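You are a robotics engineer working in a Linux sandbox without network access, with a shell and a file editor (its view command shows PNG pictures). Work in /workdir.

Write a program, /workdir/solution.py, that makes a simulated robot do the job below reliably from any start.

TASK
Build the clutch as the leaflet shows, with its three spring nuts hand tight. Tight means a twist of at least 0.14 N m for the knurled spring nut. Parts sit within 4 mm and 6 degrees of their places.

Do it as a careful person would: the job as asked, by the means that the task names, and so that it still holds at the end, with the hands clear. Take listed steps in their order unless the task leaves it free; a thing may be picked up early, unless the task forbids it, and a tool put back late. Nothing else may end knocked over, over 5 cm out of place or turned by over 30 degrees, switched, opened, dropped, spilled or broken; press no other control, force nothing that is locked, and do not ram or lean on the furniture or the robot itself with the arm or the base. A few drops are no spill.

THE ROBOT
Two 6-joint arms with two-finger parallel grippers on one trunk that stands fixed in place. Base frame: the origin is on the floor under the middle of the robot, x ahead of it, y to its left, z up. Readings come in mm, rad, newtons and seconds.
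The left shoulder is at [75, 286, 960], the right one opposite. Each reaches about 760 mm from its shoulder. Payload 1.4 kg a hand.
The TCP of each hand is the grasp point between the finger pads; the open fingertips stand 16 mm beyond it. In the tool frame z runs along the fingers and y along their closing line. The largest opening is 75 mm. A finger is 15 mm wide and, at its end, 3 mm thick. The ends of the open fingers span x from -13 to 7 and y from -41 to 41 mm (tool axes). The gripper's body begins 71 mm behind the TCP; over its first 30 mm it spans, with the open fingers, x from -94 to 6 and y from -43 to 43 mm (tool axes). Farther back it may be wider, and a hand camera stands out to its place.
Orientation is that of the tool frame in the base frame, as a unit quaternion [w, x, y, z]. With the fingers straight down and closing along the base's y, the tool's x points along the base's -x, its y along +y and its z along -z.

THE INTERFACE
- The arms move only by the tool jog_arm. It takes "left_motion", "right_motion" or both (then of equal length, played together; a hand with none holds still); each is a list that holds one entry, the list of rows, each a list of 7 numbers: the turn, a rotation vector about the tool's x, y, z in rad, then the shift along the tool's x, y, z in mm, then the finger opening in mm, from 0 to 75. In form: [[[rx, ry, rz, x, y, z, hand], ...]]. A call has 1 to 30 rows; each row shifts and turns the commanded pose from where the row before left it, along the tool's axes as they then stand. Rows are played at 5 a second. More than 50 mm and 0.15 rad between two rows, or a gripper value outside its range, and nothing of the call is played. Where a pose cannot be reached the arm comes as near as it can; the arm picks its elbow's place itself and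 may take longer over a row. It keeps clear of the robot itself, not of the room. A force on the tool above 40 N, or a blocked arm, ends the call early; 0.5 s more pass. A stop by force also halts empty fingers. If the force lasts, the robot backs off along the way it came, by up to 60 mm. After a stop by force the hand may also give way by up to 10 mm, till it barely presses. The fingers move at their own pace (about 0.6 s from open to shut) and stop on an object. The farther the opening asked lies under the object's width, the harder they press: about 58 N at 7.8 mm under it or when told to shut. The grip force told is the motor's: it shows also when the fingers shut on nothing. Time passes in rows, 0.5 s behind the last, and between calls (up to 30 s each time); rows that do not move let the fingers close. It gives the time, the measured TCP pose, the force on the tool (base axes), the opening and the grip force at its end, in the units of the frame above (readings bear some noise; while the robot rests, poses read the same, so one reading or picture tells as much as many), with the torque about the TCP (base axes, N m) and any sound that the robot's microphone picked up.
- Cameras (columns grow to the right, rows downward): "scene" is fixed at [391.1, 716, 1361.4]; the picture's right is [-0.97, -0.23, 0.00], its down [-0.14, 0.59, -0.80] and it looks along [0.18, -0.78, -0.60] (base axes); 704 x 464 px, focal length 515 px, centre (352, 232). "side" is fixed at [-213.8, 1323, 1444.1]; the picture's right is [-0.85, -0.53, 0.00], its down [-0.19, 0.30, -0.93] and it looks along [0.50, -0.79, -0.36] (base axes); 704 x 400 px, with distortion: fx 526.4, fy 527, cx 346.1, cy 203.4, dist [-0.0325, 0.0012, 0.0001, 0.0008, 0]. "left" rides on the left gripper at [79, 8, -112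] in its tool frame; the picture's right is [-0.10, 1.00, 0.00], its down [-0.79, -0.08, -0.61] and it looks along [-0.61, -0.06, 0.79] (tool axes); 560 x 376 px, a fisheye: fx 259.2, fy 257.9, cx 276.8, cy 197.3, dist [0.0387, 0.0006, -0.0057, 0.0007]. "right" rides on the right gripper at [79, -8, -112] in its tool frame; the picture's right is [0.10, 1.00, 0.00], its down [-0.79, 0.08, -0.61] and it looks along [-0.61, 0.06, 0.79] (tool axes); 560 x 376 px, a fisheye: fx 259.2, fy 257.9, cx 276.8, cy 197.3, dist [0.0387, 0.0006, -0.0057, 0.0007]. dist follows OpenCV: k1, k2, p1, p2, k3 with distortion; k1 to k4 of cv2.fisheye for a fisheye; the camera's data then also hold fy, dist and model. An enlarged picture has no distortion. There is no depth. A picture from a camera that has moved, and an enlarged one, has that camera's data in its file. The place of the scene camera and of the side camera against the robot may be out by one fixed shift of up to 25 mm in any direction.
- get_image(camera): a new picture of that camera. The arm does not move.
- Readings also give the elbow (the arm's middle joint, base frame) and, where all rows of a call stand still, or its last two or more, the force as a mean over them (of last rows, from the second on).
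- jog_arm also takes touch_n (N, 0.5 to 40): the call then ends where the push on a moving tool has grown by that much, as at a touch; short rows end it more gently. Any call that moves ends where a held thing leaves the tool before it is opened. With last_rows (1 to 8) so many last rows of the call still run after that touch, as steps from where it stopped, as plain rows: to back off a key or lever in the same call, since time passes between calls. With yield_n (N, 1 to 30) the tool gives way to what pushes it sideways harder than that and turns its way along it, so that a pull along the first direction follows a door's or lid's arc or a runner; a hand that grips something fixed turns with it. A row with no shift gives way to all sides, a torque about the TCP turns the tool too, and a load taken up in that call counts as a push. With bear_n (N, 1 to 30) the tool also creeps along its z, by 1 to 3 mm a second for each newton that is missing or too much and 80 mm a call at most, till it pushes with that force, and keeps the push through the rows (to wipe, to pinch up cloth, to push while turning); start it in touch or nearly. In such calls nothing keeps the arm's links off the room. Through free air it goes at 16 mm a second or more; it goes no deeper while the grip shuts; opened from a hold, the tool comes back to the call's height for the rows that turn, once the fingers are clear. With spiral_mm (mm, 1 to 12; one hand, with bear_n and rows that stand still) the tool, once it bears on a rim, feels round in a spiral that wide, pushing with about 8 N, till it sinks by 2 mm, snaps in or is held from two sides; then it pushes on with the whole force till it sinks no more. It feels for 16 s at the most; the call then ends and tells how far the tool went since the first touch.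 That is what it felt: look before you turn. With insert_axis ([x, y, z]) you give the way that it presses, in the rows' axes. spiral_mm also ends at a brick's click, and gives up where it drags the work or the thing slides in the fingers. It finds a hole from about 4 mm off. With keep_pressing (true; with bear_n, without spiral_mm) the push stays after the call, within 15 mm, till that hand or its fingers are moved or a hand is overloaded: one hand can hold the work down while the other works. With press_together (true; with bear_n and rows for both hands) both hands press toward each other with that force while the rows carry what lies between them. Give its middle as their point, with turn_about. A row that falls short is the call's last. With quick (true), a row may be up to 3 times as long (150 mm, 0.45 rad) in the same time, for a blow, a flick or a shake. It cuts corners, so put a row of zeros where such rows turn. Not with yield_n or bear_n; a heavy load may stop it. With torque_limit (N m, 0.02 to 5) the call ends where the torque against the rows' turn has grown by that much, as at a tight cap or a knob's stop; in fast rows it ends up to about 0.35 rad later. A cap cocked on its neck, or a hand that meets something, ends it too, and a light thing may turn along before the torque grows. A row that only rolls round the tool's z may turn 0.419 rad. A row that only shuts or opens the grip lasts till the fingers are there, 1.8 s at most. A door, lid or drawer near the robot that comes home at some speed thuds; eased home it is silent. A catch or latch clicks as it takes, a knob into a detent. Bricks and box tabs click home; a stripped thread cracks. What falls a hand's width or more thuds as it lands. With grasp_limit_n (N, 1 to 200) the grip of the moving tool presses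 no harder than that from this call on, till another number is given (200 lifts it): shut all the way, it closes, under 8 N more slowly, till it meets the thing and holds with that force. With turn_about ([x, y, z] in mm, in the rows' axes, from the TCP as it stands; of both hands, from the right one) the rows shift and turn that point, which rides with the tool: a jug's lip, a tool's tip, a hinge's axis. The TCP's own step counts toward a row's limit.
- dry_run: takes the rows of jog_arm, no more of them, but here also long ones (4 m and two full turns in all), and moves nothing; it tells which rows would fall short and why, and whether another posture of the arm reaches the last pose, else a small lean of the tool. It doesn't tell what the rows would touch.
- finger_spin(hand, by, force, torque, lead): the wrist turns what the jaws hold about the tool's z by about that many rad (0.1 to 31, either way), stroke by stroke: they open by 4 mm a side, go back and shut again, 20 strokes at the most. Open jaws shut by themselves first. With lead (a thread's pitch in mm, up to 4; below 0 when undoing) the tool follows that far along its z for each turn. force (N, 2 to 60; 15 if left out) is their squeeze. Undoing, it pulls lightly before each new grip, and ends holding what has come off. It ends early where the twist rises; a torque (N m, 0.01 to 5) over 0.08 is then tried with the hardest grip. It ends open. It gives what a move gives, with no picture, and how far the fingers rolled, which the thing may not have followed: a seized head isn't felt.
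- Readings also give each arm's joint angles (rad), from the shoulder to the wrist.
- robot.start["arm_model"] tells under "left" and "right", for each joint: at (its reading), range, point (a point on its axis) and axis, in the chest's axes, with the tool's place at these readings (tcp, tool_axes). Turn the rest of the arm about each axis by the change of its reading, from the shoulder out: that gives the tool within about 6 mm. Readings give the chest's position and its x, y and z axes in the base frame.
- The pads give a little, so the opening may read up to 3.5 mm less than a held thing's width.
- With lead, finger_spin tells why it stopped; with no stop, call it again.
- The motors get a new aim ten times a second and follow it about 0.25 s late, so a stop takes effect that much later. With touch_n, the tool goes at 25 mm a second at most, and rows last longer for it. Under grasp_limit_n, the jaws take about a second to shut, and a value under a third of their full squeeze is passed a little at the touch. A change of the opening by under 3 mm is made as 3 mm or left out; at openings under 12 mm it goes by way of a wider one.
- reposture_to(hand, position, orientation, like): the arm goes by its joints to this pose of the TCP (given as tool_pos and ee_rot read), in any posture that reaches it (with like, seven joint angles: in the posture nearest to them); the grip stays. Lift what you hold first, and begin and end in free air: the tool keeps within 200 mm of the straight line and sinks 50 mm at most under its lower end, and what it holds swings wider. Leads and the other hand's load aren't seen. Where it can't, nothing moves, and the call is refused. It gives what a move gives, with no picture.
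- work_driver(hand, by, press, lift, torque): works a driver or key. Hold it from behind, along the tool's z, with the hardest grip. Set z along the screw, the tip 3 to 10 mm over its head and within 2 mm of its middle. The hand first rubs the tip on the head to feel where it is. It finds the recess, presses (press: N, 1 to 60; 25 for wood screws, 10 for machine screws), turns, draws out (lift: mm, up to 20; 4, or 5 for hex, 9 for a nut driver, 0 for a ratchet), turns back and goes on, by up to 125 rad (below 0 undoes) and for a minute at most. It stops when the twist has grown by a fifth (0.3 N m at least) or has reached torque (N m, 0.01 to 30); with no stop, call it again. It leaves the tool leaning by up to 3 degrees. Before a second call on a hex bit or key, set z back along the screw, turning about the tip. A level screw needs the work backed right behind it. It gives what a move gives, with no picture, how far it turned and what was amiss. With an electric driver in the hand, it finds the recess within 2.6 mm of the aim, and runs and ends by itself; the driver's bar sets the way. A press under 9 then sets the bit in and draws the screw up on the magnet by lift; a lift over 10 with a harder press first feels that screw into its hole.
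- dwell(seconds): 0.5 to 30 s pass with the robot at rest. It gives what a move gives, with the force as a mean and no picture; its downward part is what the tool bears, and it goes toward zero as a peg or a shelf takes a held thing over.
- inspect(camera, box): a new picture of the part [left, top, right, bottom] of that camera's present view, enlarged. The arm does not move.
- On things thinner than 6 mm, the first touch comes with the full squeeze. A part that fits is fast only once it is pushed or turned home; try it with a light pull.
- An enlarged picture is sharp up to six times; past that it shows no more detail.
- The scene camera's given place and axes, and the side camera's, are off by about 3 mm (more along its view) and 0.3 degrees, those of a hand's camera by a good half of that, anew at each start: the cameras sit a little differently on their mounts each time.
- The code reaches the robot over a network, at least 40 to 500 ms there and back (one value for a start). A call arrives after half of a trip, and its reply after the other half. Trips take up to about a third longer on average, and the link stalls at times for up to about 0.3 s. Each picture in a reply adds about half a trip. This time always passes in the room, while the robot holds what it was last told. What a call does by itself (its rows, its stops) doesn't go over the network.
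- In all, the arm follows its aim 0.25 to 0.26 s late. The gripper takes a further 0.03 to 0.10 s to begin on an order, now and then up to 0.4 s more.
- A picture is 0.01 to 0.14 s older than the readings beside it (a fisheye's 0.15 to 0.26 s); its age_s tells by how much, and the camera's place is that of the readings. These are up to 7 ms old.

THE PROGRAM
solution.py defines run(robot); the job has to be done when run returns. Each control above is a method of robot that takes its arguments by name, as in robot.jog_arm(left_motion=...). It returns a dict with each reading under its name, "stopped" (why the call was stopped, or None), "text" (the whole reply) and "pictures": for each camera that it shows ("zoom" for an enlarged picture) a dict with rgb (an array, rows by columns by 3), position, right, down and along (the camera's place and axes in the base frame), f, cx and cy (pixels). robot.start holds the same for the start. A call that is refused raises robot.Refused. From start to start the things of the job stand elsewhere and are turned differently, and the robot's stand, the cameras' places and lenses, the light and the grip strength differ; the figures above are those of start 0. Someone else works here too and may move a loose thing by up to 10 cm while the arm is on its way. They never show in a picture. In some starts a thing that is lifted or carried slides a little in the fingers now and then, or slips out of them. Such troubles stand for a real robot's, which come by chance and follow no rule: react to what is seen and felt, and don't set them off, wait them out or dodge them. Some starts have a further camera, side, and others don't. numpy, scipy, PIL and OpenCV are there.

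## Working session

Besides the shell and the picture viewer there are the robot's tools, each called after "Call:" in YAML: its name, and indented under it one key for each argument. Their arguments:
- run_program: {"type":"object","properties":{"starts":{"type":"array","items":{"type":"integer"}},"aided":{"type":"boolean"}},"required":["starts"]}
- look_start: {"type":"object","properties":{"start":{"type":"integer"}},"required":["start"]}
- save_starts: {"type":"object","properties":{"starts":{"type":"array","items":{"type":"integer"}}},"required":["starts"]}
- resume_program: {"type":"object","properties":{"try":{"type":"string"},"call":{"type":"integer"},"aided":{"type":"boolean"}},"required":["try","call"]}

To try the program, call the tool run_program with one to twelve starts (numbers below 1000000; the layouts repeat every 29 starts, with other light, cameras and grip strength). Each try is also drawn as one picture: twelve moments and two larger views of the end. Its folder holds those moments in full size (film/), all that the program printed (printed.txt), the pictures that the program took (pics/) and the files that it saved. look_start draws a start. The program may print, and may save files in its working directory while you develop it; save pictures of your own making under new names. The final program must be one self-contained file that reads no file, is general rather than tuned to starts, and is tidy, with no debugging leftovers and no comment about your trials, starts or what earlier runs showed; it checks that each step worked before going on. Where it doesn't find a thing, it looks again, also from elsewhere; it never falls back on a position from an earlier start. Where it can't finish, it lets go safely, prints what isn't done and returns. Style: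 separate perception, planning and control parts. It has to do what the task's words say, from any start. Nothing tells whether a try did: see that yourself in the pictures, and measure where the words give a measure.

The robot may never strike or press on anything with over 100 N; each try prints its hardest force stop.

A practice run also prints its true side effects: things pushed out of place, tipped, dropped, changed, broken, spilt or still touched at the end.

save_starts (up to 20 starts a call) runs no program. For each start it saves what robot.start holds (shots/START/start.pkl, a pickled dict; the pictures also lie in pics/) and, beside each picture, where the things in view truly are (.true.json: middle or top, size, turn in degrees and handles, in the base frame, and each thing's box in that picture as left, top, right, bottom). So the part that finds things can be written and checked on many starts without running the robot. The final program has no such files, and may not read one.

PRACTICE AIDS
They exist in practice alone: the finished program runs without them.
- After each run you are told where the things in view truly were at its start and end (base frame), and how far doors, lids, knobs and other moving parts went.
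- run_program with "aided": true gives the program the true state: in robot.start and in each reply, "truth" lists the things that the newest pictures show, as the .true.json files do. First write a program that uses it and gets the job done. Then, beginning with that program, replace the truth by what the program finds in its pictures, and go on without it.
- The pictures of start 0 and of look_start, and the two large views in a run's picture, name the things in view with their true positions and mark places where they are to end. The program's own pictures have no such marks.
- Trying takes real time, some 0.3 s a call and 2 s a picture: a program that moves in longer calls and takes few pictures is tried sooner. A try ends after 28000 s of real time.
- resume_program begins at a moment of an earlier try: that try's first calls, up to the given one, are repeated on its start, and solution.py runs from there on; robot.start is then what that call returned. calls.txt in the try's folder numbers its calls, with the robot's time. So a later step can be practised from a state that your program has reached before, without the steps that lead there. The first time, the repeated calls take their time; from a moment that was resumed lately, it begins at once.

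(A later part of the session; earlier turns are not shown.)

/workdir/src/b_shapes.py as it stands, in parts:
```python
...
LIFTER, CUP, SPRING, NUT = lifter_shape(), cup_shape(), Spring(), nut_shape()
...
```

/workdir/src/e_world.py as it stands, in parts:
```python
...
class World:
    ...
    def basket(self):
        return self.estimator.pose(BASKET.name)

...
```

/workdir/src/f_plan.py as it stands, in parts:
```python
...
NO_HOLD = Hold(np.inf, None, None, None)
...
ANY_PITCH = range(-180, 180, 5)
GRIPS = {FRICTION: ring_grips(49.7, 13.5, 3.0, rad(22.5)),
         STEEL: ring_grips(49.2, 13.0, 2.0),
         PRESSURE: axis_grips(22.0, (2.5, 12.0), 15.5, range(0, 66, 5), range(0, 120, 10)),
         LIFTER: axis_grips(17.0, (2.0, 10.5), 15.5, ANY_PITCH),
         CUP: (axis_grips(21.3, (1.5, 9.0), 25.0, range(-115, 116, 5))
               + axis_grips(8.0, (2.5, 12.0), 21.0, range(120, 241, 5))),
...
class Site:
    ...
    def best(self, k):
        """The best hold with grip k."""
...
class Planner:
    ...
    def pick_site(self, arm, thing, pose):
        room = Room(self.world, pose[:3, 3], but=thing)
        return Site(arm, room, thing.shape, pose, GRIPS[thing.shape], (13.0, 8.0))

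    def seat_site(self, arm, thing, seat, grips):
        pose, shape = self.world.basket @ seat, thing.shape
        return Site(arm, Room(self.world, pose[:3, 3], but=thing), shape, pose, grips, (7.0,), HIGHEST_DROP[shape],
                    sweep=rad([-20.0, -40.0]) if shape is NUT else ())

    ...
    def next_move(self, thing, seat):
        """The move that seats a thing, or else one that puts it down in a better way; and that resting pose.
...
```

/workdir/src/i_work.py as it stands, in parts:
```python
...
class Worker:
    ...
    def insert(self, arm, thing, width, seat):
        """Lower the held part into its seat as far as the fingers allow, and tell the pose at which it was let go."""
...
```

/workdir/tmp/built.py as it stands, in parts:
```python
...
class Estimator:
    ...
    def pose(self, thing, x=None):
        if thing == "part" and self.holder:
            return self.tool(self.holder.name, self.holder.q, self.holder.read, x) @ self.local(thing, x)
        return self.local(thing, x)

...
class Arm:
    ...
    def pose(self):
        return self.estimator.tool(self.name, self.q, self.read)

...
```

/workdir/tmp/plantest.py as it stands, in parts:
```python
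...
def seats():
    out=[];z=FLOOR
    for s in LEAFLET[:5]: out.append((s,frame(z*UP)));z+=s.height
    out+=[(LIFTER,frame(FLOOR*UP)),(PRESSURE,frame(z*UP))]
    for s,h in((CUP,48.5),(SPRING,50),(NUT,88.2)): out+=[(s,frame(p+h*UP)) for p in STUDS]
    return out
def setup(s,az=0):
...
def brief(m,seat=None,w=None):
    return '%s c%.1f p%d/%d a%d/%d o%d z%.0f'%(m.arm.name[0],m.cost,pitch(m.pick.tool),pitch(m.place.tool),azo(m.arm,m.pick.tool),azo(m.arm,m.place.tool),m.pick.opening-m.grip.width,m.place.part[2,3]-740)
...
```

View /workdir/tmp/m.png

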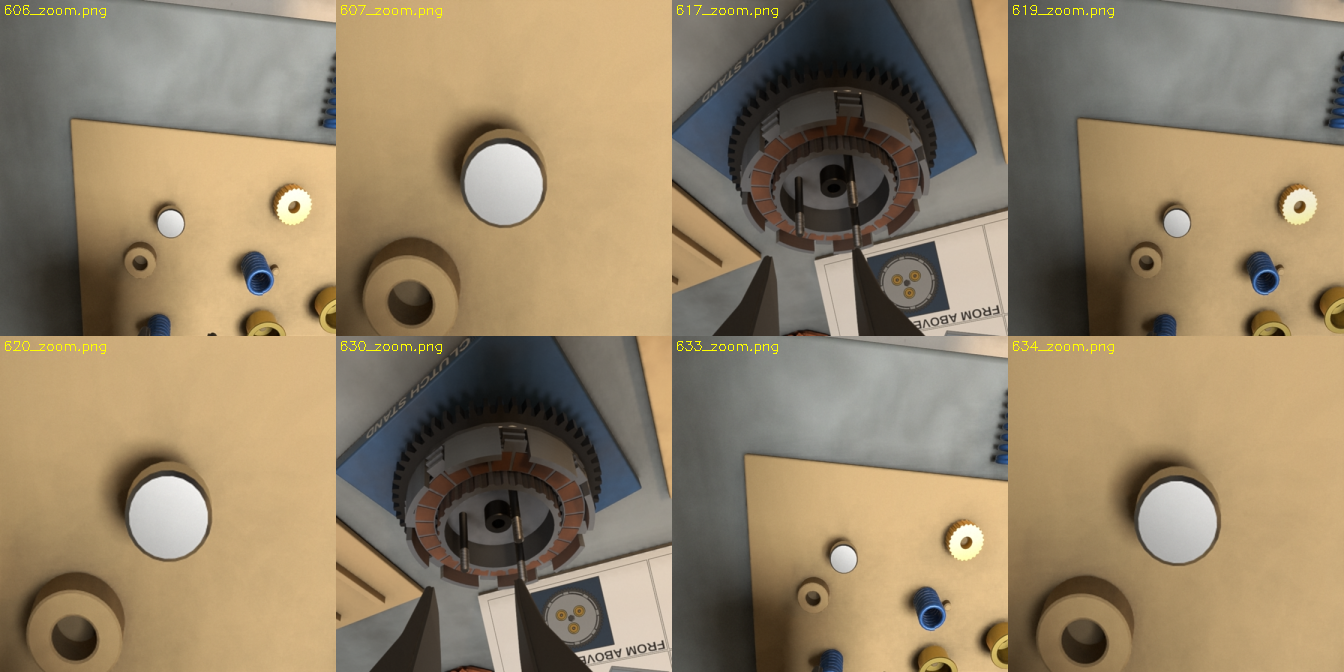

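```bash
cd /workdir && cat tmp/plantest.py | head -80; cat tmp/main_solution.py; sed -n 1,140p dev.py
```

```text
import sys; sys.path.insert(0,'/workdir'); sys.path.insert(0,'/workdir/src'); sys.path.insert(0,'/workdir/tmp')
from g_control import *
from lay import things
class FR: pass
def seats():
    out=[];z=FLOOR
    for s in LEAFLET[:5]: out.append((s,frame(z*UP)));z+=s.height
    out+=[(LIFTER,frame(FLOOR*UP)),(PRESSURE,frame(z*UP))]
    for s,h in((CUP,48.5),(SPRING,50),(NUT,88.2)): out+=[(s,frame(p+h*UP)) for p in STUDS]
    return out
def setup(s,az=0):
    r=FR();r.start=pickle.load(open(f'/workdir/shots/{s}/start.pkl','rb'));rig=Rig(r);w=World(rig.estimator);T=things(s)
    b=[t for t in T if t['name']==BASKET.name][0];B=truth_pose(b);rig.estimator.track(BASKET.name,B,spread(1,1))
    L=[t for t in T if t['name'] in(FRICTION.name,STEEL.name) and t['centre'][1]>b['centre'][1]]
    c=np.mean([t['centre'] for t in L],0);c[2]=740;yaw=wrap(rad(L[0]['yaw']),np.pi/2)
    if len(L)<4:c=B[:3,3]+[0,255,0]
    rig.estimator.track(PLATE_TRAY.name,frame(c,rot_z(yaw)),spread(1,1))
    f=[t for t in T if t['name']==FRICTION.name and t['centre'][1]<b['centre'][1]][0];yaw=wrap(rad(f['yaw']),np.pi/2)
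    rig.estimator.track(PARTS_TRAY.name,frame(np.r_[f['centre'][:2],740]-rot_z(yaw)@[75,75,0],rot_z(yaw)),spread(1,1))
    w.fixtures=[BASKET,PLATE_TRAY,PARTS_TRAY]
    for t in T:
        S=SH.get(t['name'])
        if S and S is not BASKET:
            P=truth_pose(t)
            if t['tilt']>3:
                P=frame(R=rot_z(az)@rot([0,rad(t['tilt']),0]));P=shifted(P,np.array(t['centre'])-S.middle(P));P=shifted(P,UP*max(w.floor(np.array(t['centre'],float))-lowest(P,S.cloud),-1))
            w.loose.append(Thing(S,P))
    return rig,w,Planner(rig.arms.values(),w)
def pitch(T): return int(round(deg(np.arccos(-T[2,2]))*np.sign(-T[2,0]+1e-9)))
def azo(arm,T): return int(round(deg(wrap(np.arctan2(T[1,1],T[0,1])-np.pi/2-arm.azimuth_of(T[:3,3])))))
def brief(m,seat=None,w=None):
    return '%s c%.1f p%d/%d a%d/%d o%d z%.0f'%(m.arm.name[0],m.cost,pitch(m.pick.tool),pitch(m.place.tool),azo(m.arm,m.pick.tool),azo(m.arm,m.place.tool),m.pick.opening-m.grip.width,m.place.part[2,3]-740)
if __name__=='__main__':
  for s in map(int,sys.argv[2:]):
    rig,w,pl=setup(s,float(os.environ.get("AZ",1)));out=[];t0=time.process_time()
    for S,seat in seats():
        c=[t for t in w.loose if t.shape is S]
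        if not c:continue
        t=min(c,key=lambda t:(tilt_of(t.pose)>.1,-t.pose[1,3]));o=S.name.split()[-1][:3] if S not in PLATES else S.name[:3]
        for i in range(4):
            m,rest=pl.next_move(t,seat)
            if not m:o+=' NONE(t%d)'%deg(tilt_of(t.pose));break
            if sys.argv[1]=='v' or rest is not None or m.cost>4.5:o+=' '+brief(m)
            if rest is None:break
            o+=' ->t%d'%deg(tilt_of(rest));t.pose=rest
        if len(o)>3:out.append(o)
        w.loose.remove(t);w.built.append((S,shifted(seat,-6.2*UP*(S is NUT))))
    print(s,'%.0fs'%(time.process_time()-t0),('\n   ' if sys.argv[1]=='v' else ' | ').join(out),flush=True)
import sys; sys.path.insert(0,'/workdir'); sys.path.insert(0,'/workdir/src')
import j_job,dev,time,traceback,os
from j_job import *
class Stop(Exception):pass
def harness(n):
    """practice only: lets each ring fall once somewhere between its tray and the basket"""
    rng=np.random.default_rng(n);insert=Worker.insert;done=set();last=[0];ask=Rig.ask
    def wrapped(self,arm,thing,width,seat):
        k=len(self.world.built)
        if k not in done:
            done.add(k);B=self.world.basket[:3,3];away=(self.world.part[:3,3]-B)*[1,1,0]
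            r=rng.uniform(35,125) if rng.random()<.65 else rng.uniform(125,norm(away))
            goal=shifted(arm.pose,(B+r*rot_z(rng.normal(0,.2))@unit(away)-self.world.part[:3,3])*[1,1,0])
            goal=shifted(goal,(CLEAR_Z-lowest(goal,arm.outline))*UP)
            if arm.postures(goal)[1]>.05:
                arm.travel(goal);dev.log('TROUBLE (harness drop) r=%.0f'%r);last[0]=dev.CLOCK[0]
                try:arm.play([arm.command]*7,[arm.gap+12]*3+[0.]*4)
                finally:
                    dev.CALLS[0]+=1;t=min((t for t in dev.ROBOT[0].get_image(camera='scene')['truth'] if t['name']==thing.shape.name),key=lambda t:norm((t['centre']-self.world.part[:3,3])[:2])+50*(norm((t['centre']-B)[:2])<4))
                    dev.log('FELL',np.round(t['centre']-B),'tilt',t['tilt'],t['centre'])
        return insert(self,arm,thing,width,seat)
    def ask2(s,*a,**k):
        if dev.CLOCK[0]>last[0]+450:raise Stop('GAVE UP harness timeout')
        return ask(s,*a,**k)
    Worker.insert=wrapped;Rig.ask=ask2;fit=Job.fit_next
    def fit2(s):
        if len(s.world.built)>=5:raise Stop('rings done')
        fit(s)
    Job.fit_next=fit2
def run(robot):
    dev.ROBOT[0]=robot;dev.TRUTH[0]=robot.start.get('truth');n=int(os.getcwd().split('start')[-1])
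    if 900<=n<1000:harness(n)
    try:
        if 'arm_model' in robot.start: j_job.run(robot)
        else:
            job=dev.restore(open('/workdir/tmp/resume.txt').read().strip())
            dev.log('RESUMED',dev.CLOCK[0],robot.start['clock'])
            job.assemble()
    except Stop as e: dev.log(e)
    except Exception: dev.log('CRASH',traceback.format_exc())
    dev.log('END cpu',time.process_time(),'rss',__import__('resource').getrusage(0).ru_maxrss>>10)
"""development helpers (not part of the solution)"""
import sys,pickle,json,time,os,traceback
sys.path.insert(0,'/workdir/src')
from d_arm import *
cv2.setNumThreads(1)
np.set_printoptions(precision=2,suppress=True,linewidth=200)
_log=None;CLOCK=[0.0];CALLS=[0]
def log(*a):
    global _log
    if os.getcwd()=='/workdir':
        if os.environ.get('V'):print(*[('%.2f'%x if isinstance(x,float) else x) for x in a])
        return
    if _log is None: _log=open('log.txt','w')
    print('%4d c%d'%(CLOCK[0],CALLS[0]),*[('%.2f'%x if isinstance(x,float) else x) for x in a],file=_log,flush=True)
def fmt(e): return '%s %s'%(np.round(e[:3],1),np.round(deg(e[3:]),1))
def fpose(T): return '%s tilt %.1f yaw %.1f'%(np.round(T[:3,3],1),deg(tilt_of(T)),deg(yaw_of(T)))
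def draw(v,items,scale=1,blockers=(),gamma=.7):
    im=cv2.resize((255*(v.rgb[...,::-1]/255)**gamma).astype(np.uint8),None,fx=scale,fy=scale,interpolation=cv2.INTER_CUBIC)
    for k,(S,T) in enumerate(items):
        P,Tn=v.outline(S,T,list(blockers)+[x for j,x in enumerate(items) if j!=k])
        if not len(P):continue
        u,n=v.trace(P,Tn,T)
        for a,m in zip(u*scale-.5,n):
            t=np.array([m[1],-m[0]])*1.5;cv2.line(im,tuple(((a-t)*16).astype(int)),tuple(((a+t)*16).astype(int)),[(0,255,0),(255,0,255),(0,255,255),(255,255,0)][k%4],1,cv2.LINE_AA,4)
    return im
_n=[0]
def snap(name,v,items=(),**k):
    if os.getcwd()=='/workdir':return 0
    _n[0]+=1;os.makedirs('dbg',exist_ok=True);cv2.imwrite(f'dbg/{_n[0]:03d}_{name.replace(" ","_")}.jpg',draw(v,items,**k));return '#%d'%_n[0]
SH={s.name:s for s in(BASKET,FRICTION,STEEL,PRESSURE,LIFTER,CUP,SPRING,NUT,PLATE_TRAY,PARTS_TRAY)}
def keep(name,v,**extra):
    os.makedirs('views',exist_ok=True);c=v.cache;v.cache={};b=v.blockers;v.blockers=[(s.gap,T) for s,T in b]
    rgb=v.rgb;v.rgb=cv2.imencode('.png',rgb)[1];pickle.dump((v,extra),open(f'views/{name}.pkl','wb'));v.cache=c;v.blockers=b;v.rgb=rgb
def load(path):
    v,e=pickle.load(open(path,'rb'));v.blockers=[(hand(round(g)),T) for g,T in v.blockers]
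    if v.rgb.ndim<3:v.rgb=cv2.imdecode(v.rgb,1)
    return v,e
def truth_pose(t): return frame([*t['centre'][:2],t['foot_top_z'][0]],rot_z(rad(t['yaw'])))
_KNOWN={'clock','chest position','chest axes'}|{h+'_'+k for h in('left','right') for k in('tool_pos','ee_rot','wrist_force','wrist_torque','finger_gap','grasp_force','joint angles','elbow','mean force')}
def replied(tool,r):
    CALLS[0]+=1;CLOCK[0]=r.get('clock',CLOCK[0])
    if tool in('inspect','get_image'):return
    odd=[l for l in r['text'].split('\n') if l.split(':')[0] not in _KNOWN and 'joints allow' not in l and not l.startswith('truth')]
    if odd: log('!!',tool,' | '.join(odd)[:400])
ROBOT=[None];TRUTH=[None];TB=[None]
def tell(what,world,thing,pose=None):
    """compare the believed pose of a thing with the truth (aided runs only), in the basket's frame"""
    r=ROBOT[0]
    if r is None or not r.start.get('truth'):return
    if TB[0] is None:TB[0]=truth_pose([t for t in r.start['truth'] if t['name']==BASKET.name][0])
    pose=pose if pose is not None else world.part if thing is world.followed else thing.pose
    mid=thing.shape.middle(pose)-world.basket[:3,3]+TB[0][:3,3]
    ts=[t for t in TRUTH[0] or [] if t['name']==thing.shape.name]
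    if what!='before grip':CALLS[0]+=1;ts=[t for t in r.get_image(camera='scene')['truth'] if t['name']==thing.shape.name]
    t=min(ts,key=lambda t:norm(t['centre']-mid),default=None)
    log('  TRUTH',what,t and (np.round(t['centre']-mid,1),'tilt',t['tilt'],'believed %.0f'%deg(tilt_of(pose)),'z',t['foot_top_z'],'yaw',t['yaw']))
_rep=replied;LAST=[None]
def replied(tool,r):
    if r.get('truth'):TRUTH[0]=r['truth']
    if tool=='jog_arm':LAST[0]=r
    _rep(tool,r)

class _P(pickle.Pickler):
    def persistent_id(s,o):
        if o is ROBOT[0]:return('robot',)
        if isinstance(o,Shape) and o.name in SH:return('shape',o.name)
        if isinstance(o,Hand):return('hand',o.gap)
class _U(pickle.Unpickler):
    def persistent_load(s,p): return ROBOT[0] if p[0]=='robot' else SH[p[1]] if p[0]=='shape' else hand(p[1])
def checkpoint(job,name):
    if os.getcwd()=='/workdir':return
    os.makedirs('cp',exist_ok=True)
    for v in [a.lens for a in job.rig.arms.values()]+list(job.rig.fixed.values()):v.cache={}
    _P(open(f'cp/{name}.pkl','wb')).dump((job,CALLS[0],CLOCK[0],TB[0]));log('CHECKPOINT',name)
def restore(path):
    job,CALLS[0],CLOCK[0],TB[0]=_U(open(path,'rb')).load();return job
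```

```bash
cd /workdir && cat src/i_work.py
```

```text
from h_look import *


# ======================================================================================
# CONTROL 3: picking, placing and turning
# ======================================================================================
SQUEEZE = {FRICTION: 25.0, STEEL: 25.0, PRESSURE: 50.0, LIFTER: 30.0, CUP: 30.0, SPRING: 25.0, NUT: 30.0}
RUNNING_SQUEEZE, TIGHTENING_SQUEEZE, HARDEST_SQUEEZE, TIGHT_TWIST = 14.0, 45.0, 55.0, 0.2
# For each part: the height of the opening that it goes into, and how well (mm, degrees) it is lined up there.
ENTRIES = {FRICTION: (WALL_TOP, 0.55, 0.6), STEEL: (WALL_TOP, 0.55, 0.8), LIFTER: (BOSS_TOP, 0.5, 1.5),
           PRESSURE: (HUB_TOP, 0.5, 0.6), CUP: (PRESSURE_TOP, 0.5, 1.2), SPRING: (CUP_SEAT + CUP.height, 0.6, 1.2),
           NUT: (STUD_TOP, 0.4, 0.8)}


class Worker:
    def __init__(self, rig, world, scout, planner):
        self.rig, self.world, self.scout, self.planner = rig, world, scout, planner
        self.estimator = rig.estimator

    def approach(self, arm, thing, tool, opening, look):
        """Bring the open fingers down around the followed thing, looking at it on the way; tool is the planned pose."""
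        world, planned = self.world, thing.pose

        def goal(height=0.0):
            return shifted(thing.shape.untwisted(world.part, planned) @ inv(planned) @ tool, height * UP)
        tips = lowest(tool, hand(round(opening)).corners[:2].reshape(-1, 3))
        above = 7.0 + (thing.shape.bounds(planned)[:, 2].max() - tips if thing.shape is not PRESSURE else 11.0)
        arm.travel(goal(above + 40), opening)
        seen = look()
        arm.shift(arm.miss(goal(above + 2), PAD))
        arm.note_lead()
        again = look()
        if not (seen if again is None else again):
            raise Lost(f"the {thing.shape.name} is no longer where it was", thing.middle)
        arm.settle(goal(above), PAD, 1.0, 4.0, 1.0)
        if arm.lower(goal(), PAD, 5.0) > 5.0 and arm.lower(goal(), PAD, most=10.0) > 5.0:
            raise Trouble(f"the fingers have met something over the {thing.shape.name}")
        before = goal()
        if look() is False or norm(offset(goal(), before)[:3]) > 4:
            raise Trouble(f"the {thing.shape.name} moved as the fingers came down")
        if not arm.settle(goal(), PAD, 1.0, 1.0, 1.2) and not arm.settle(goal(), PAD, 1.8, 1.8, 2.0, tries=5):
            raise Trouble(f"the fingers did not get around the {thing.shape.name}")

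    def pick(self, move, thing):
        arm, world = move.arm, self.world
        way = max(thing.shape.ways_up(thing.pose), key=lambda pose: pose[:3, 2] @ move.pick.part[:3, 2])
        if way is not thing.pose:
            self.estimator.reference["part"] = self.estimator.reference["part"] @ inv(thing.pose) @ way
            thing.pose = world.part
        self.approach(arm, thing, move.pick.tool, move.pick.opening,
                      lambda: world.sight(self.scout.part_view(arm.name), thing))
        tell("before grip", world, thing)  # DEV
        if move.grip.grounded:
            arm.lower(shifted(arm.pose, -3.0 * UP), PAD, 2.0, most=5.0)
        arm.set_opening(0.0, grasp_limit_n=SQUEEZE[thing.shape])
        log("grip", arm.gap, "expected", move.grip.width, move.grip.grounded)  # DEV
        if not -4.0 < arm.gap - move.grip.width < 2.5:
            arm.set_opening(move.pick.opening)
            world.unfollow()
            raise Trouble(f"the grip on the {thing.shape.name} failed")
        self.estimator.hand_over(arm)
        self.estimator.loosen("part", world.slip([0.4, 1.2, 0.4], [2.0, 1.0, 2.0]))
        arm.load, arm.load_gap = thing.shape, arm.gap
        arm.shift(45 * UP, 6.0)
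        if world.sight(self.scout.part_view(arm.name, 14.0), thing) is False:
            raise Trouble(f"the {thing.shape.name} does not sit well in the hand")
        log("in hand", fmt(offset(thing.shape.untwisted(self.estimator.local("part"), inv(move.pick.tool) @ thing.pose), inv(move.pick.tool) @ thing.pose)))  # DEV

    def aim(self, hold, wanted):
        """The tool pose that gives the held part a wanted pose, and the part's foot in the tool's frame."""
        held = self.world.followed.shape.untwisted(self.estimator.local("part"), inv(hold.tool) @ hold.part)
        return wanted @ inv(held), held[:3, 3]

    def let_go(self, arm, opening):
        """Open the fingers and rise clear; the part stays on the map where it was."""
        self.estimator.hand_over(None)
        arm.load = None
        arm.set_opening(opening)
        arm.shift((30 + max(arm.pressing, 0)) * UP, 5.0)

    def withdraw(self):
        """Take empty hands straight up out of the work."""
        self.world.unfollow()
        for arm in self.rig.arms.values():
            if lowest(arm.pose, arm.outline) < TABLE_Z + STUD_TOP + 20:
                if arm.opening == 0 and arm.gap > 1:
                    arm.set_opening(arm.gap + 8.0)
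                arm.shift((30 + max(arm.pressing, 0)) * UP, 5.0)

    def put_down(self, arm, thing, width, rest):
        """Set the held thing down at a resting pose on the bench."""
        hold = self.planner.placing(arm, thing, width, rest=rest)
        if hold is None:
            raise Trouble(f"the {thing.shape.name} cannot be put down as it sits in the hand")
        arm.travel(self.aim(hold, shifted(hold.part, 20 * UP))[0])
        self.scout.sight_fixtures(arm, rest[:3, 3])
        self.world.sight(self.scout.part_view(arm.name), thing)
        arm.settle(*self.aim(hold, shifted(hold.part, 10 * UP)), 2.0, 4.0, 1.2)
        arm.lower(*self.aim(hold, shifted(hold.part, -0.7 * UP)), most=4.0)
        self.let_go(arm, hold.opening)
        self.world.unfollow()
        if tilt_of(rest) < 0.1:
            thing.pose = rest @ frame(R=rot_z(yaw_of(thing.pose)))
        tell("put down", self.world, thing)  # DEV

    def unload(self, arm, thing):
        """Get a part out of the hand after a mishap: upright if it can be, else gently on free ground as it is."""
        world, shape = self.world, thing.shape
        arm.shift(40 * UP, 5.0)
        self.estimator.loosen("part", world.slip(3.0, 10.0))
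        if arm.gap > 6 and world.sight(self.scout.part_view(arm.name, 20.0), thing):
            for rest in self.planner.standing(thing):
                if self.planner.placing(arm, thing, arm.gap + 1.0, rest=rest):
                    return self.put_down(arm, thing, arm.gap + 1.0, rest)
        hanging = shape in PLATES and arm.gap < 6
        if hanging:
            world.assume_hanging()
        spot, tool = self.planner.dumping(arm, thing, rad(25) * hanging)
        if tool is None:
            raise Trouble(f"there is no place to put the {shape.name} down")
        arm.travel(shifted(tool, 25 * UP))
        arm.lower(shifted(tool, -10 * hanging * UP), PAD, most=5.0)
        self.let_go(arm, min(arm.gap + 15.0, 75.0))
        raise Lost(f"the {shape.name} had to be laid down", spot)

    def abandon(self, arm):
        """Lower the held part straight down onto whatever is under it, and let go."""
        arm.lower(shifted(arm.pose, (TABLE_Z - lowest(arm.pose, arm.outline)) * UP), PAD, 6.0, most=5.0)
        self.let_go(arm, min(arm.gap + 15.0, 75.0))

    def line_up(self, arm, hold, wanted, cameras):
        """Hold the part at a pose in the basket's frame, as pictures taken at rest confirm."""
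        _, across, turn_deg = ENTRIES[self.world.followed.shape]
        for _ in range(5):
            arm.settle(*self.aim(hold, self.world.basket @ wanted), across, 2.5, turn_deg)
            if self.scout.watch(arm, cameras) is False:
                raise Trouble("the part in the hand cannot be seen")
            miss = arm.miss(*self.aim(hold, self.world.basket @ wanted))
            log("  lined", fmt(miss))  # DEV
            if norm(miss[:2]) < across + 0.15 and norm(miss[3:]) < rad(1.3 * turn_deg):
                return
            cameras = ()
        if norm(miss[:2]) > 2.5:
            raise Trouble("the part in the hand cannot be lined up")

    def enter(self, arm, hold, entry, goal):
        """Line the held part up over an opening at some height, and lower it to a pose in the basket's frame."""
        world, depth = self.world, goal[2, 3]
        hover = shifted(goal, max(entry + 4.5 - depth, 0.0) * UP)
        allowed = max(entry - 1.5 - depth, 2.0) if world.followed.shape is not CUP else 4.5
        for _ in range(4):
            self.line_up(arm, hold, hover, (arm.other.name,))
            left = arm.lower(*self.aim(hold, world.basket @ goal), patience=2)
            if left > allowed:
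                log("BLOCKED", left)  # DEV
                arm.feel_about()
                left = arm.lower(*self.aim(hold, world.basket @ goal), patience=2)
            tell("lowered", world, world.followed)  # DEV
            if left < allowed:
                return
            log("STILL BLOCKED", left)  # DEV
            arm.shift((hover[2, 3] - depth - left + arm.pressing + 4) * UP, 3.0)
            self.estimator.loosen("part", world.slip(0.7, 2.0))
        raise Trouble(f"the {world.followed.shape.name} does not go in")

    def insert(self, arm, thing, width, seat):
        """Lower the held part into its seat as far as the fingers allow, and tell the pose at which it was let go."""
        world, shape = self.world, thing.shape
        hold = self.planner.placing(arm, thing, width, seat=seat)
        if hold is None:
            raise Trouble(f"the {shape.name} cannot be seated as it sits in the hand")
        release, entry = inv(world.basket) @ hold.part, ENTRIES[shape][0]
        log("placing", fpose(release), "pitch %.0f" % deg(np.arccos(-hold.tool[2, 2])), "cost", hold.cost)  # DEV

        def at(height):
            return frame([*release[:2, 3], height], release[:3, :3])
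        high = self.aim(hold, world.basket @ at(STUD_TOP + 10))[0]
        self.scout.post_witness(arm, [shifted(high, 60 * UP), hold.tool])
        arm.travel(high)
        if not self.scout.watch(arm, (arm.other.name,)):
            raise Trouble(f"the {shape.name} is not seen over the basket")
        hover = at(max(entry + 5.0, release[2, 3]))
        if shape is CUP:
            self.enter(arm, hold, STUD_TOP, hover)
        elif shape is not NUT:
            arm.settle(*self.aim(hold, world.basket @ at(STUD_TOP + 8)), 1.0, 4.0, 1.2)
            if arm.lower(*self.aim(hold, world.basket @ shifted(hover, UP)), 7.0, patience=2) > 4:
                raise Trouble(f"the {shape.name} has met something")
        self.enter(arm, hold, entry, shifted(release, -UP * (shape is NUT)))
        if shape is NUT:
            arm.play(self.turn_commands(arm, world.part[:3, 3], rad(-40), rad(5)))
        else:
            world.sight(self.scout.part_view(arm.name), thing)
        release = inv(world.basket) @ world.part
        log("release", fpose(release))  # DEV
        self.let_go(arm, hold.opening)
        return release

    @staticmethod
    def turn_commands(arm, axis_point, angle, step):
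        """Commands that turn the tool about the vertical through a point, and follow a thread of 1 mm."""
        start, lag = arm.pose, offset(arm.command, arm.read)
        count = int(np.ceil(abs(angle) / step))
        turns = angle * np.arange(1, count + 1) / count
        poses = [shifted(turned(start, a * UP, axis_point), a / (2 * np.pi) * UP) for a in turns]
        return [nudged(arm.reading_for(pose), lag) for pose in poses]

    def reach_nut(self, nut):
        """Bring open fingers around a nut on its stud, at the start of a stroke; tell the arm, the grip and the stroke."""
        plan = self.planner.strokes(nut, 4.0) or self.planner.strokes(nut, 2.0) or self.planner.strokes(nut, 0.5)
        if plan is None:
            raise Trouble("a nut is out of reach")
        arm, grip, stroke = plan
        log("strokes", arm.name, "pitch %.0f" % deg(np.arccos(-grip[2, 2])), "stroke %.0f" % deg(stroke))  # DEV
        nut.pose = frame(nut.pose[:3, 3])
        tool = nut.pose @ grip
        self.scout.post_witness(arm, [shifted(tool, 60 * UP), tool, turned(tool, -stroke * UP, nut.pose[:3, 3])])
        self.world.loose.append(nut)
        self.estimator.track("part", nut.pose, spread([0.5, 0.5, 1.5], [0.5, 0.5, 0.1]))
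        self.world.followed = nut
        self.approach(arm, nut, tool, NUT_OPENING, lambda: self.scout.watch(arm) or None)
        return arm, grip, stroke

    @staticmethod
    def way_back(commands, sinking=0.0):
        """The commands of a stroke backward, in an arch over the neighbours, to end lower by what the nut has sunk."""
        shares = np.linspace(0, 1, len(commands))[1:]
        return [shifted(pose, (4.0 * np.sin(np.pi * s) - sinking * s) * UP) for pose, s in zip(commands[-2::-1], shares)]

    @staticmethod
    def check_stroke(arm, tool, stopped):
        miss = arm.miss(tool, PAD)
        log("  stroke", fmt(miss))  # DEV
        if stopped or norm(miss[:2]) > 5.0 or norm(miss[3:]) > rad(3.0):
            raise Trouble("the hand has caught on something while turning a nut")

    def run_down(self, nut):
        """Turn a nut down its stud with a light grip, stroke by stroke, until it no longer sinks."""
        arm, grip, stroke = self.reach_nut(nut)
        foot, start = self.world.part[:3, 3], self.world.part[2, 3]
        turned_by = 0.0
        while turned_by < 2 * np.pi * (start - TABLE_Z - NUT_SEAT + 0.3):
            there = [arm.command] + self.turn_commands(arm, foot, -stroke, 0.135)
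            back = self.way_back(there, stroke / (2 * np.pi))
            openings = [0.0] * (len(there) + 1) + [NUT_OPENING] * (len(back) + 2)
            stopped = arm.play(there + there[-1:] * 2 + back + back[-1:], openings, grasp_limit_n=RUNNING_SQUEEZE)
            turned_by += stroke - rad(3)
            foot[2] = max(start - turned_by / (2 * np.pi), TABLE_Z + NUT_SEAT)
            self.check_stroke(arm, frame(foot) @ grip, stopped)
            arm.settle(frame(foot) @ grip, PAD, 1.5, 2.0, 2.5, tries=3)
        self.world.followed.pose = frame(foot)
        tell("run down", self.world, nut)  # DEV
        return arm, frame(foot) @ grip, stroke

    def feel_stroke(self, arm, tool, foot, stroke, squeeze=None):
        """Make one clockwise stroke in short moves, idle or with a squeeze; tell the twist felt after each move."""
        arm.settle(tool, PAD, 1.0, 1.5, 2.5, tries=4)
        start, there, twists = arm.command, self.turn_commands(arm, foot, -stroke, rad(3)), []
        if squeeze:
            arm.set_opening(0.0, grasp_limit_n=squeeze)
        for chunk in np.array_split(there, 5):
            if arm.play(list(chunk)):
                raise Trouble("a stroke on a nut was cut short")
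            twists.append(arm.twist_about(foot))
            log("    felt", "%.1f" % deg(offset(arm.pose, tool)[5]), arm.gap, arm.torque, arm.force)  # DEV
        if squeeze and arm.gap < 12:
            raise Trouble("the fingers have missed a nut")
        arm.set_opening(NUT_OPENING)
        self.check_stroke(arm, tool, arm.play(self.way_back([start] + there[::-2][::-1]) + [start]))
        return np.array(twists)

    def tighten(self, arm, tool, foot, stroke):
        """Turn with a firm grip until the twist, beyond that of an idle stroke, is high in two strokes out of three."""
        stroke, high = min(stroke, rad(60)), []
        idle = self.feel_stroke(arm, tool, foot, stroke)
        while len(high) < 12 and sum(high[-3:]) < 2:
            squeeze = min(TIGHTENING_SQUEEZE + 5.0 * max(high.count(False) - 1, 0), HARDEST_SQUEEZE)
            twists = self.feel_stroke(arm, tool, foot, stroke, squeeze) - idle
            log("  tighten", twists, "idle", idle, squeeze)  # DEV
            high.append(bool(np.sort(twists)[-2:].mean() > TIGHT_TWIST))
        return sum(high[-3:]) == 2
```

```bash
cd /workdir && cat > tmp/lift.py <<'E'
import sys; sys.path.insert(0,'/workdir/tmp')
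from plantest import *
for s in range(29):
    rig,w,pl=setup(s,1)
    for S,seat in seats()[:5]:
        c=[t for t in w.loose if t.shape is S]
        if c: w.loose.remove(c[0])
        w.built.append((S,seat))
    t=[t for t in w.loose if t.shape is LIFTER][0];seat=seats()[5][1]
    m,rest=pl.next_move(t,seat)
    out=[]
    for arm in pl.arms:
        st=pl.seat_site(arm,t,seat,GRIPS[LIFTER]);pk=pl.pick_site(arm,t,t.pose)
        ok=[p for k,p in enumerate(ANY_PITCH) if st.best(k) is not NO_HOLD];ok2=[p for k,p in enumerate(ANY_PITCH) if pk.best(k) is not NO_HOLD]
        out.append('%s seat %s pick %s'%(arm.name[0],ok and (min(ok),max(ok)),ok2 and (min(ok2),max(ok2))))
    print(s,np.round(w.basket[:2,3]),np.round(t.pose[:2,3]),m and brief(m),rest is not None,' | '.join(out),flush=True)
E
python3 tmp/lift.py; grep -n "LYING\b.*=\|^LYING\|def floor\|def rest_height" -A0 src/*.py
```

```text
0 [604. -52.] [ 564. -283.] r c0.9 p45/45 a-19/31 o13 z49 False l seat (50, 65) pick [] | r seat (35, 65) pick (-25, 60)
1 [593. -15.] [ 486. -275.] r c0.9 p50/50 a3/-35 o13 z48 False l seat (40, 75) pick [] | r seat (40, 75) pick (-40, 60)
2 [558.  -1.] [ 522. -347.] r c0.9 p50/50 a-3/45 o13 z48 False l seat (30, 75) pick [] | r seat (35, 75) pick (-25, 60)
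3 [584.  -8.] [ 461. -338.] r c0.9 p50/50 a-1/39 o13 z48 False l seat (35, 70) pick [] | r seat (40, 65) pick (-45, 60)
4 [665.  45.] [ 558. -274.] r c0.0 p20/20 a-1/1 o13 z0 True l seat (50, 70) pick [] | r seat (65, 70) pick (-40, 60)
5 [528.   3.] [ 414. -355.] r c0.8 p45/45 a-1/-23 o13 z48 False l seat (-35, 75) pick [] | r seat (25, 75) pick (-45, 60)
6 [550.  50.] [ 410. -326.] r c0.8 p45/45 a3/25 o13 z49 False l seat (25, 65) pick [] | r seat (35, 70) pick (-45, 60)
7 [593. -57.] [ 412. -371.] r c0.9 p50/50 a1/-45 o13 z48 False l seat (45, 75) pick [] | r seat (35, 75) pick (-45, 60)
8 [581.  -2.] [ 452. -285.] r c0.9 p50/50 a-17/-37 o13 z48 False l seat (35, 75) pick (60, 60) | r seat (40, 75) pick (-25, 60)
9 [488. 106.] [ 338. -177.] r c0.8 p45/45 a35/6 o13 z48 False l seat (-40, 70) pick (-45, 60) | r seat (35, 70) pick (-45, 60)
10 [600. -50.] [ 532. -299.] r c0.8 p45/45 a-1/35 o13 z49 False l seat (45, 70) pick [] | r seat (35, 70) pick (-40, 60)
11 [595.  13.] [ 536. -337.] r c0.7 p45/45 a1/7 o13 z48 False l seat (45, 75) pick [] | r seat (40, 75) pick (-40, 60)
12 [ 584. -101.] [ 415. -465.] r c0.7 p45/45 a1/0 o13 z48 False l seat (70, 75) pick [] | r seat (25, 75) pick (-45, 60)
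13 [551. -44.] [ 446. -399.] r c0.8 p45/45 a2/-12 o13 z48 False l seat (40, 75) pick [] | r seat (25, 75) pick (-45, 60)
14 [531. 114.] [ 440. -170.] l c0.8 p45/45 a-3/-4 o13 z49 False l seat (15, 75) pick (-40, 60) | r seat (50, 75) pick (-45, 60)
15 [593.   0.] [ 454. -336.] r c0.9 p50/50 a-2/36 o13 z48 False l seat (40, 70) pick [] | r seat (40, 70) pick (-45, 60)
16 [529.   7.] [ 528. -382.] r c0.7 p45/45 a0/5 o13 z48 False l seat (-40, 75) pick [] | r seat (25, 75) pick (-45, 60)
17 [624.   0.] [ 569. -396.] r c1.0 p55/55 a5/28 o13 z48 False l seat (45, 70) pick [] | r seat (45, 70) pick (-45, 60)
18 [539. -56.] [ 363. -369.] r c0.9 p45/45 a-27/28 o13 z49 False l seat (35, 70) pick [] | r seat (20, 60) pick (-45, 60)
19 [ 560. -119.] [ 423. -497.] r c0.9 p45/45 a5/-46 o13 z49 False l seat (45, 75) pick [] | r seat (-40, 75) pick (-45, 60)
20 [595.  60.] [ 443. -303.] r c1.2 p60/60 a-1/35 o13 z49 False l seat (35, 70) pick [] | r seat (50, 70) pick (-45, 60)
21 [638. -22.] [ 424. -261.] r c1.0 p55/55 a5/32 o13 z48 False l seat (50, 75) pick (50, 60) | r seat (45, 70) pick (-45, 60)
22 [ 600. -100.] [ 500. -485.] r c0.8 p45/45 a5/40 o13 z49 False l seat (50, 70) pick [] | r seat (35, 70) pick (-45, 60)
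23 [502. -14.] [ 489. -395.] r c0.8 p45/45 a5/33 o13 z49 False l seat (25, 70) pick [] | r seat (-35, 65) pick (-45, 60)
24 [508. 110.] [ 437. -299.] r c0.8 p45/45 a2/-27 o13 z48 False l seat (-40, 75) pick (60, 60) | r seat (40, 75) pick (-45, 60)
25 [648. -47.] [ 520. -420.] r c0.8 p0/0 a-105/-4 o13 z0 True l seat (65, 75) pick [] | r seat (45, 75) pick (-5, 5)
26 [566.  -2.] [ 479. -326.] r c0.8 p45/45 a4/30 o13 z49 False l seat (35, 70) pick [] | r seat (35, 70) pick (-40, 60)
27 [599.   7.] [ 443. -368.] r c0.8 p45/45 a-5/-13 o13 z49 False l seat (45, 75) pick [] | r seat (40, 75) pick (-45, 60)
28 [506. -11.] [ 536. -397.] r c0.8 p45/45 a-3/32 o13 z49 False l seat (25, 70) pick [] | r seat (20, 65) pick (-45, 60)
src/e_world.py:47:    def floor(self, points):
--
src/e_world.py:98:    def rest_height(self, thing):
--
src/e_world.py:321:LYING = {CUP: 83.0, LIFTER: 73.0, SPRING: 90.0, NUT: 90.0}
```

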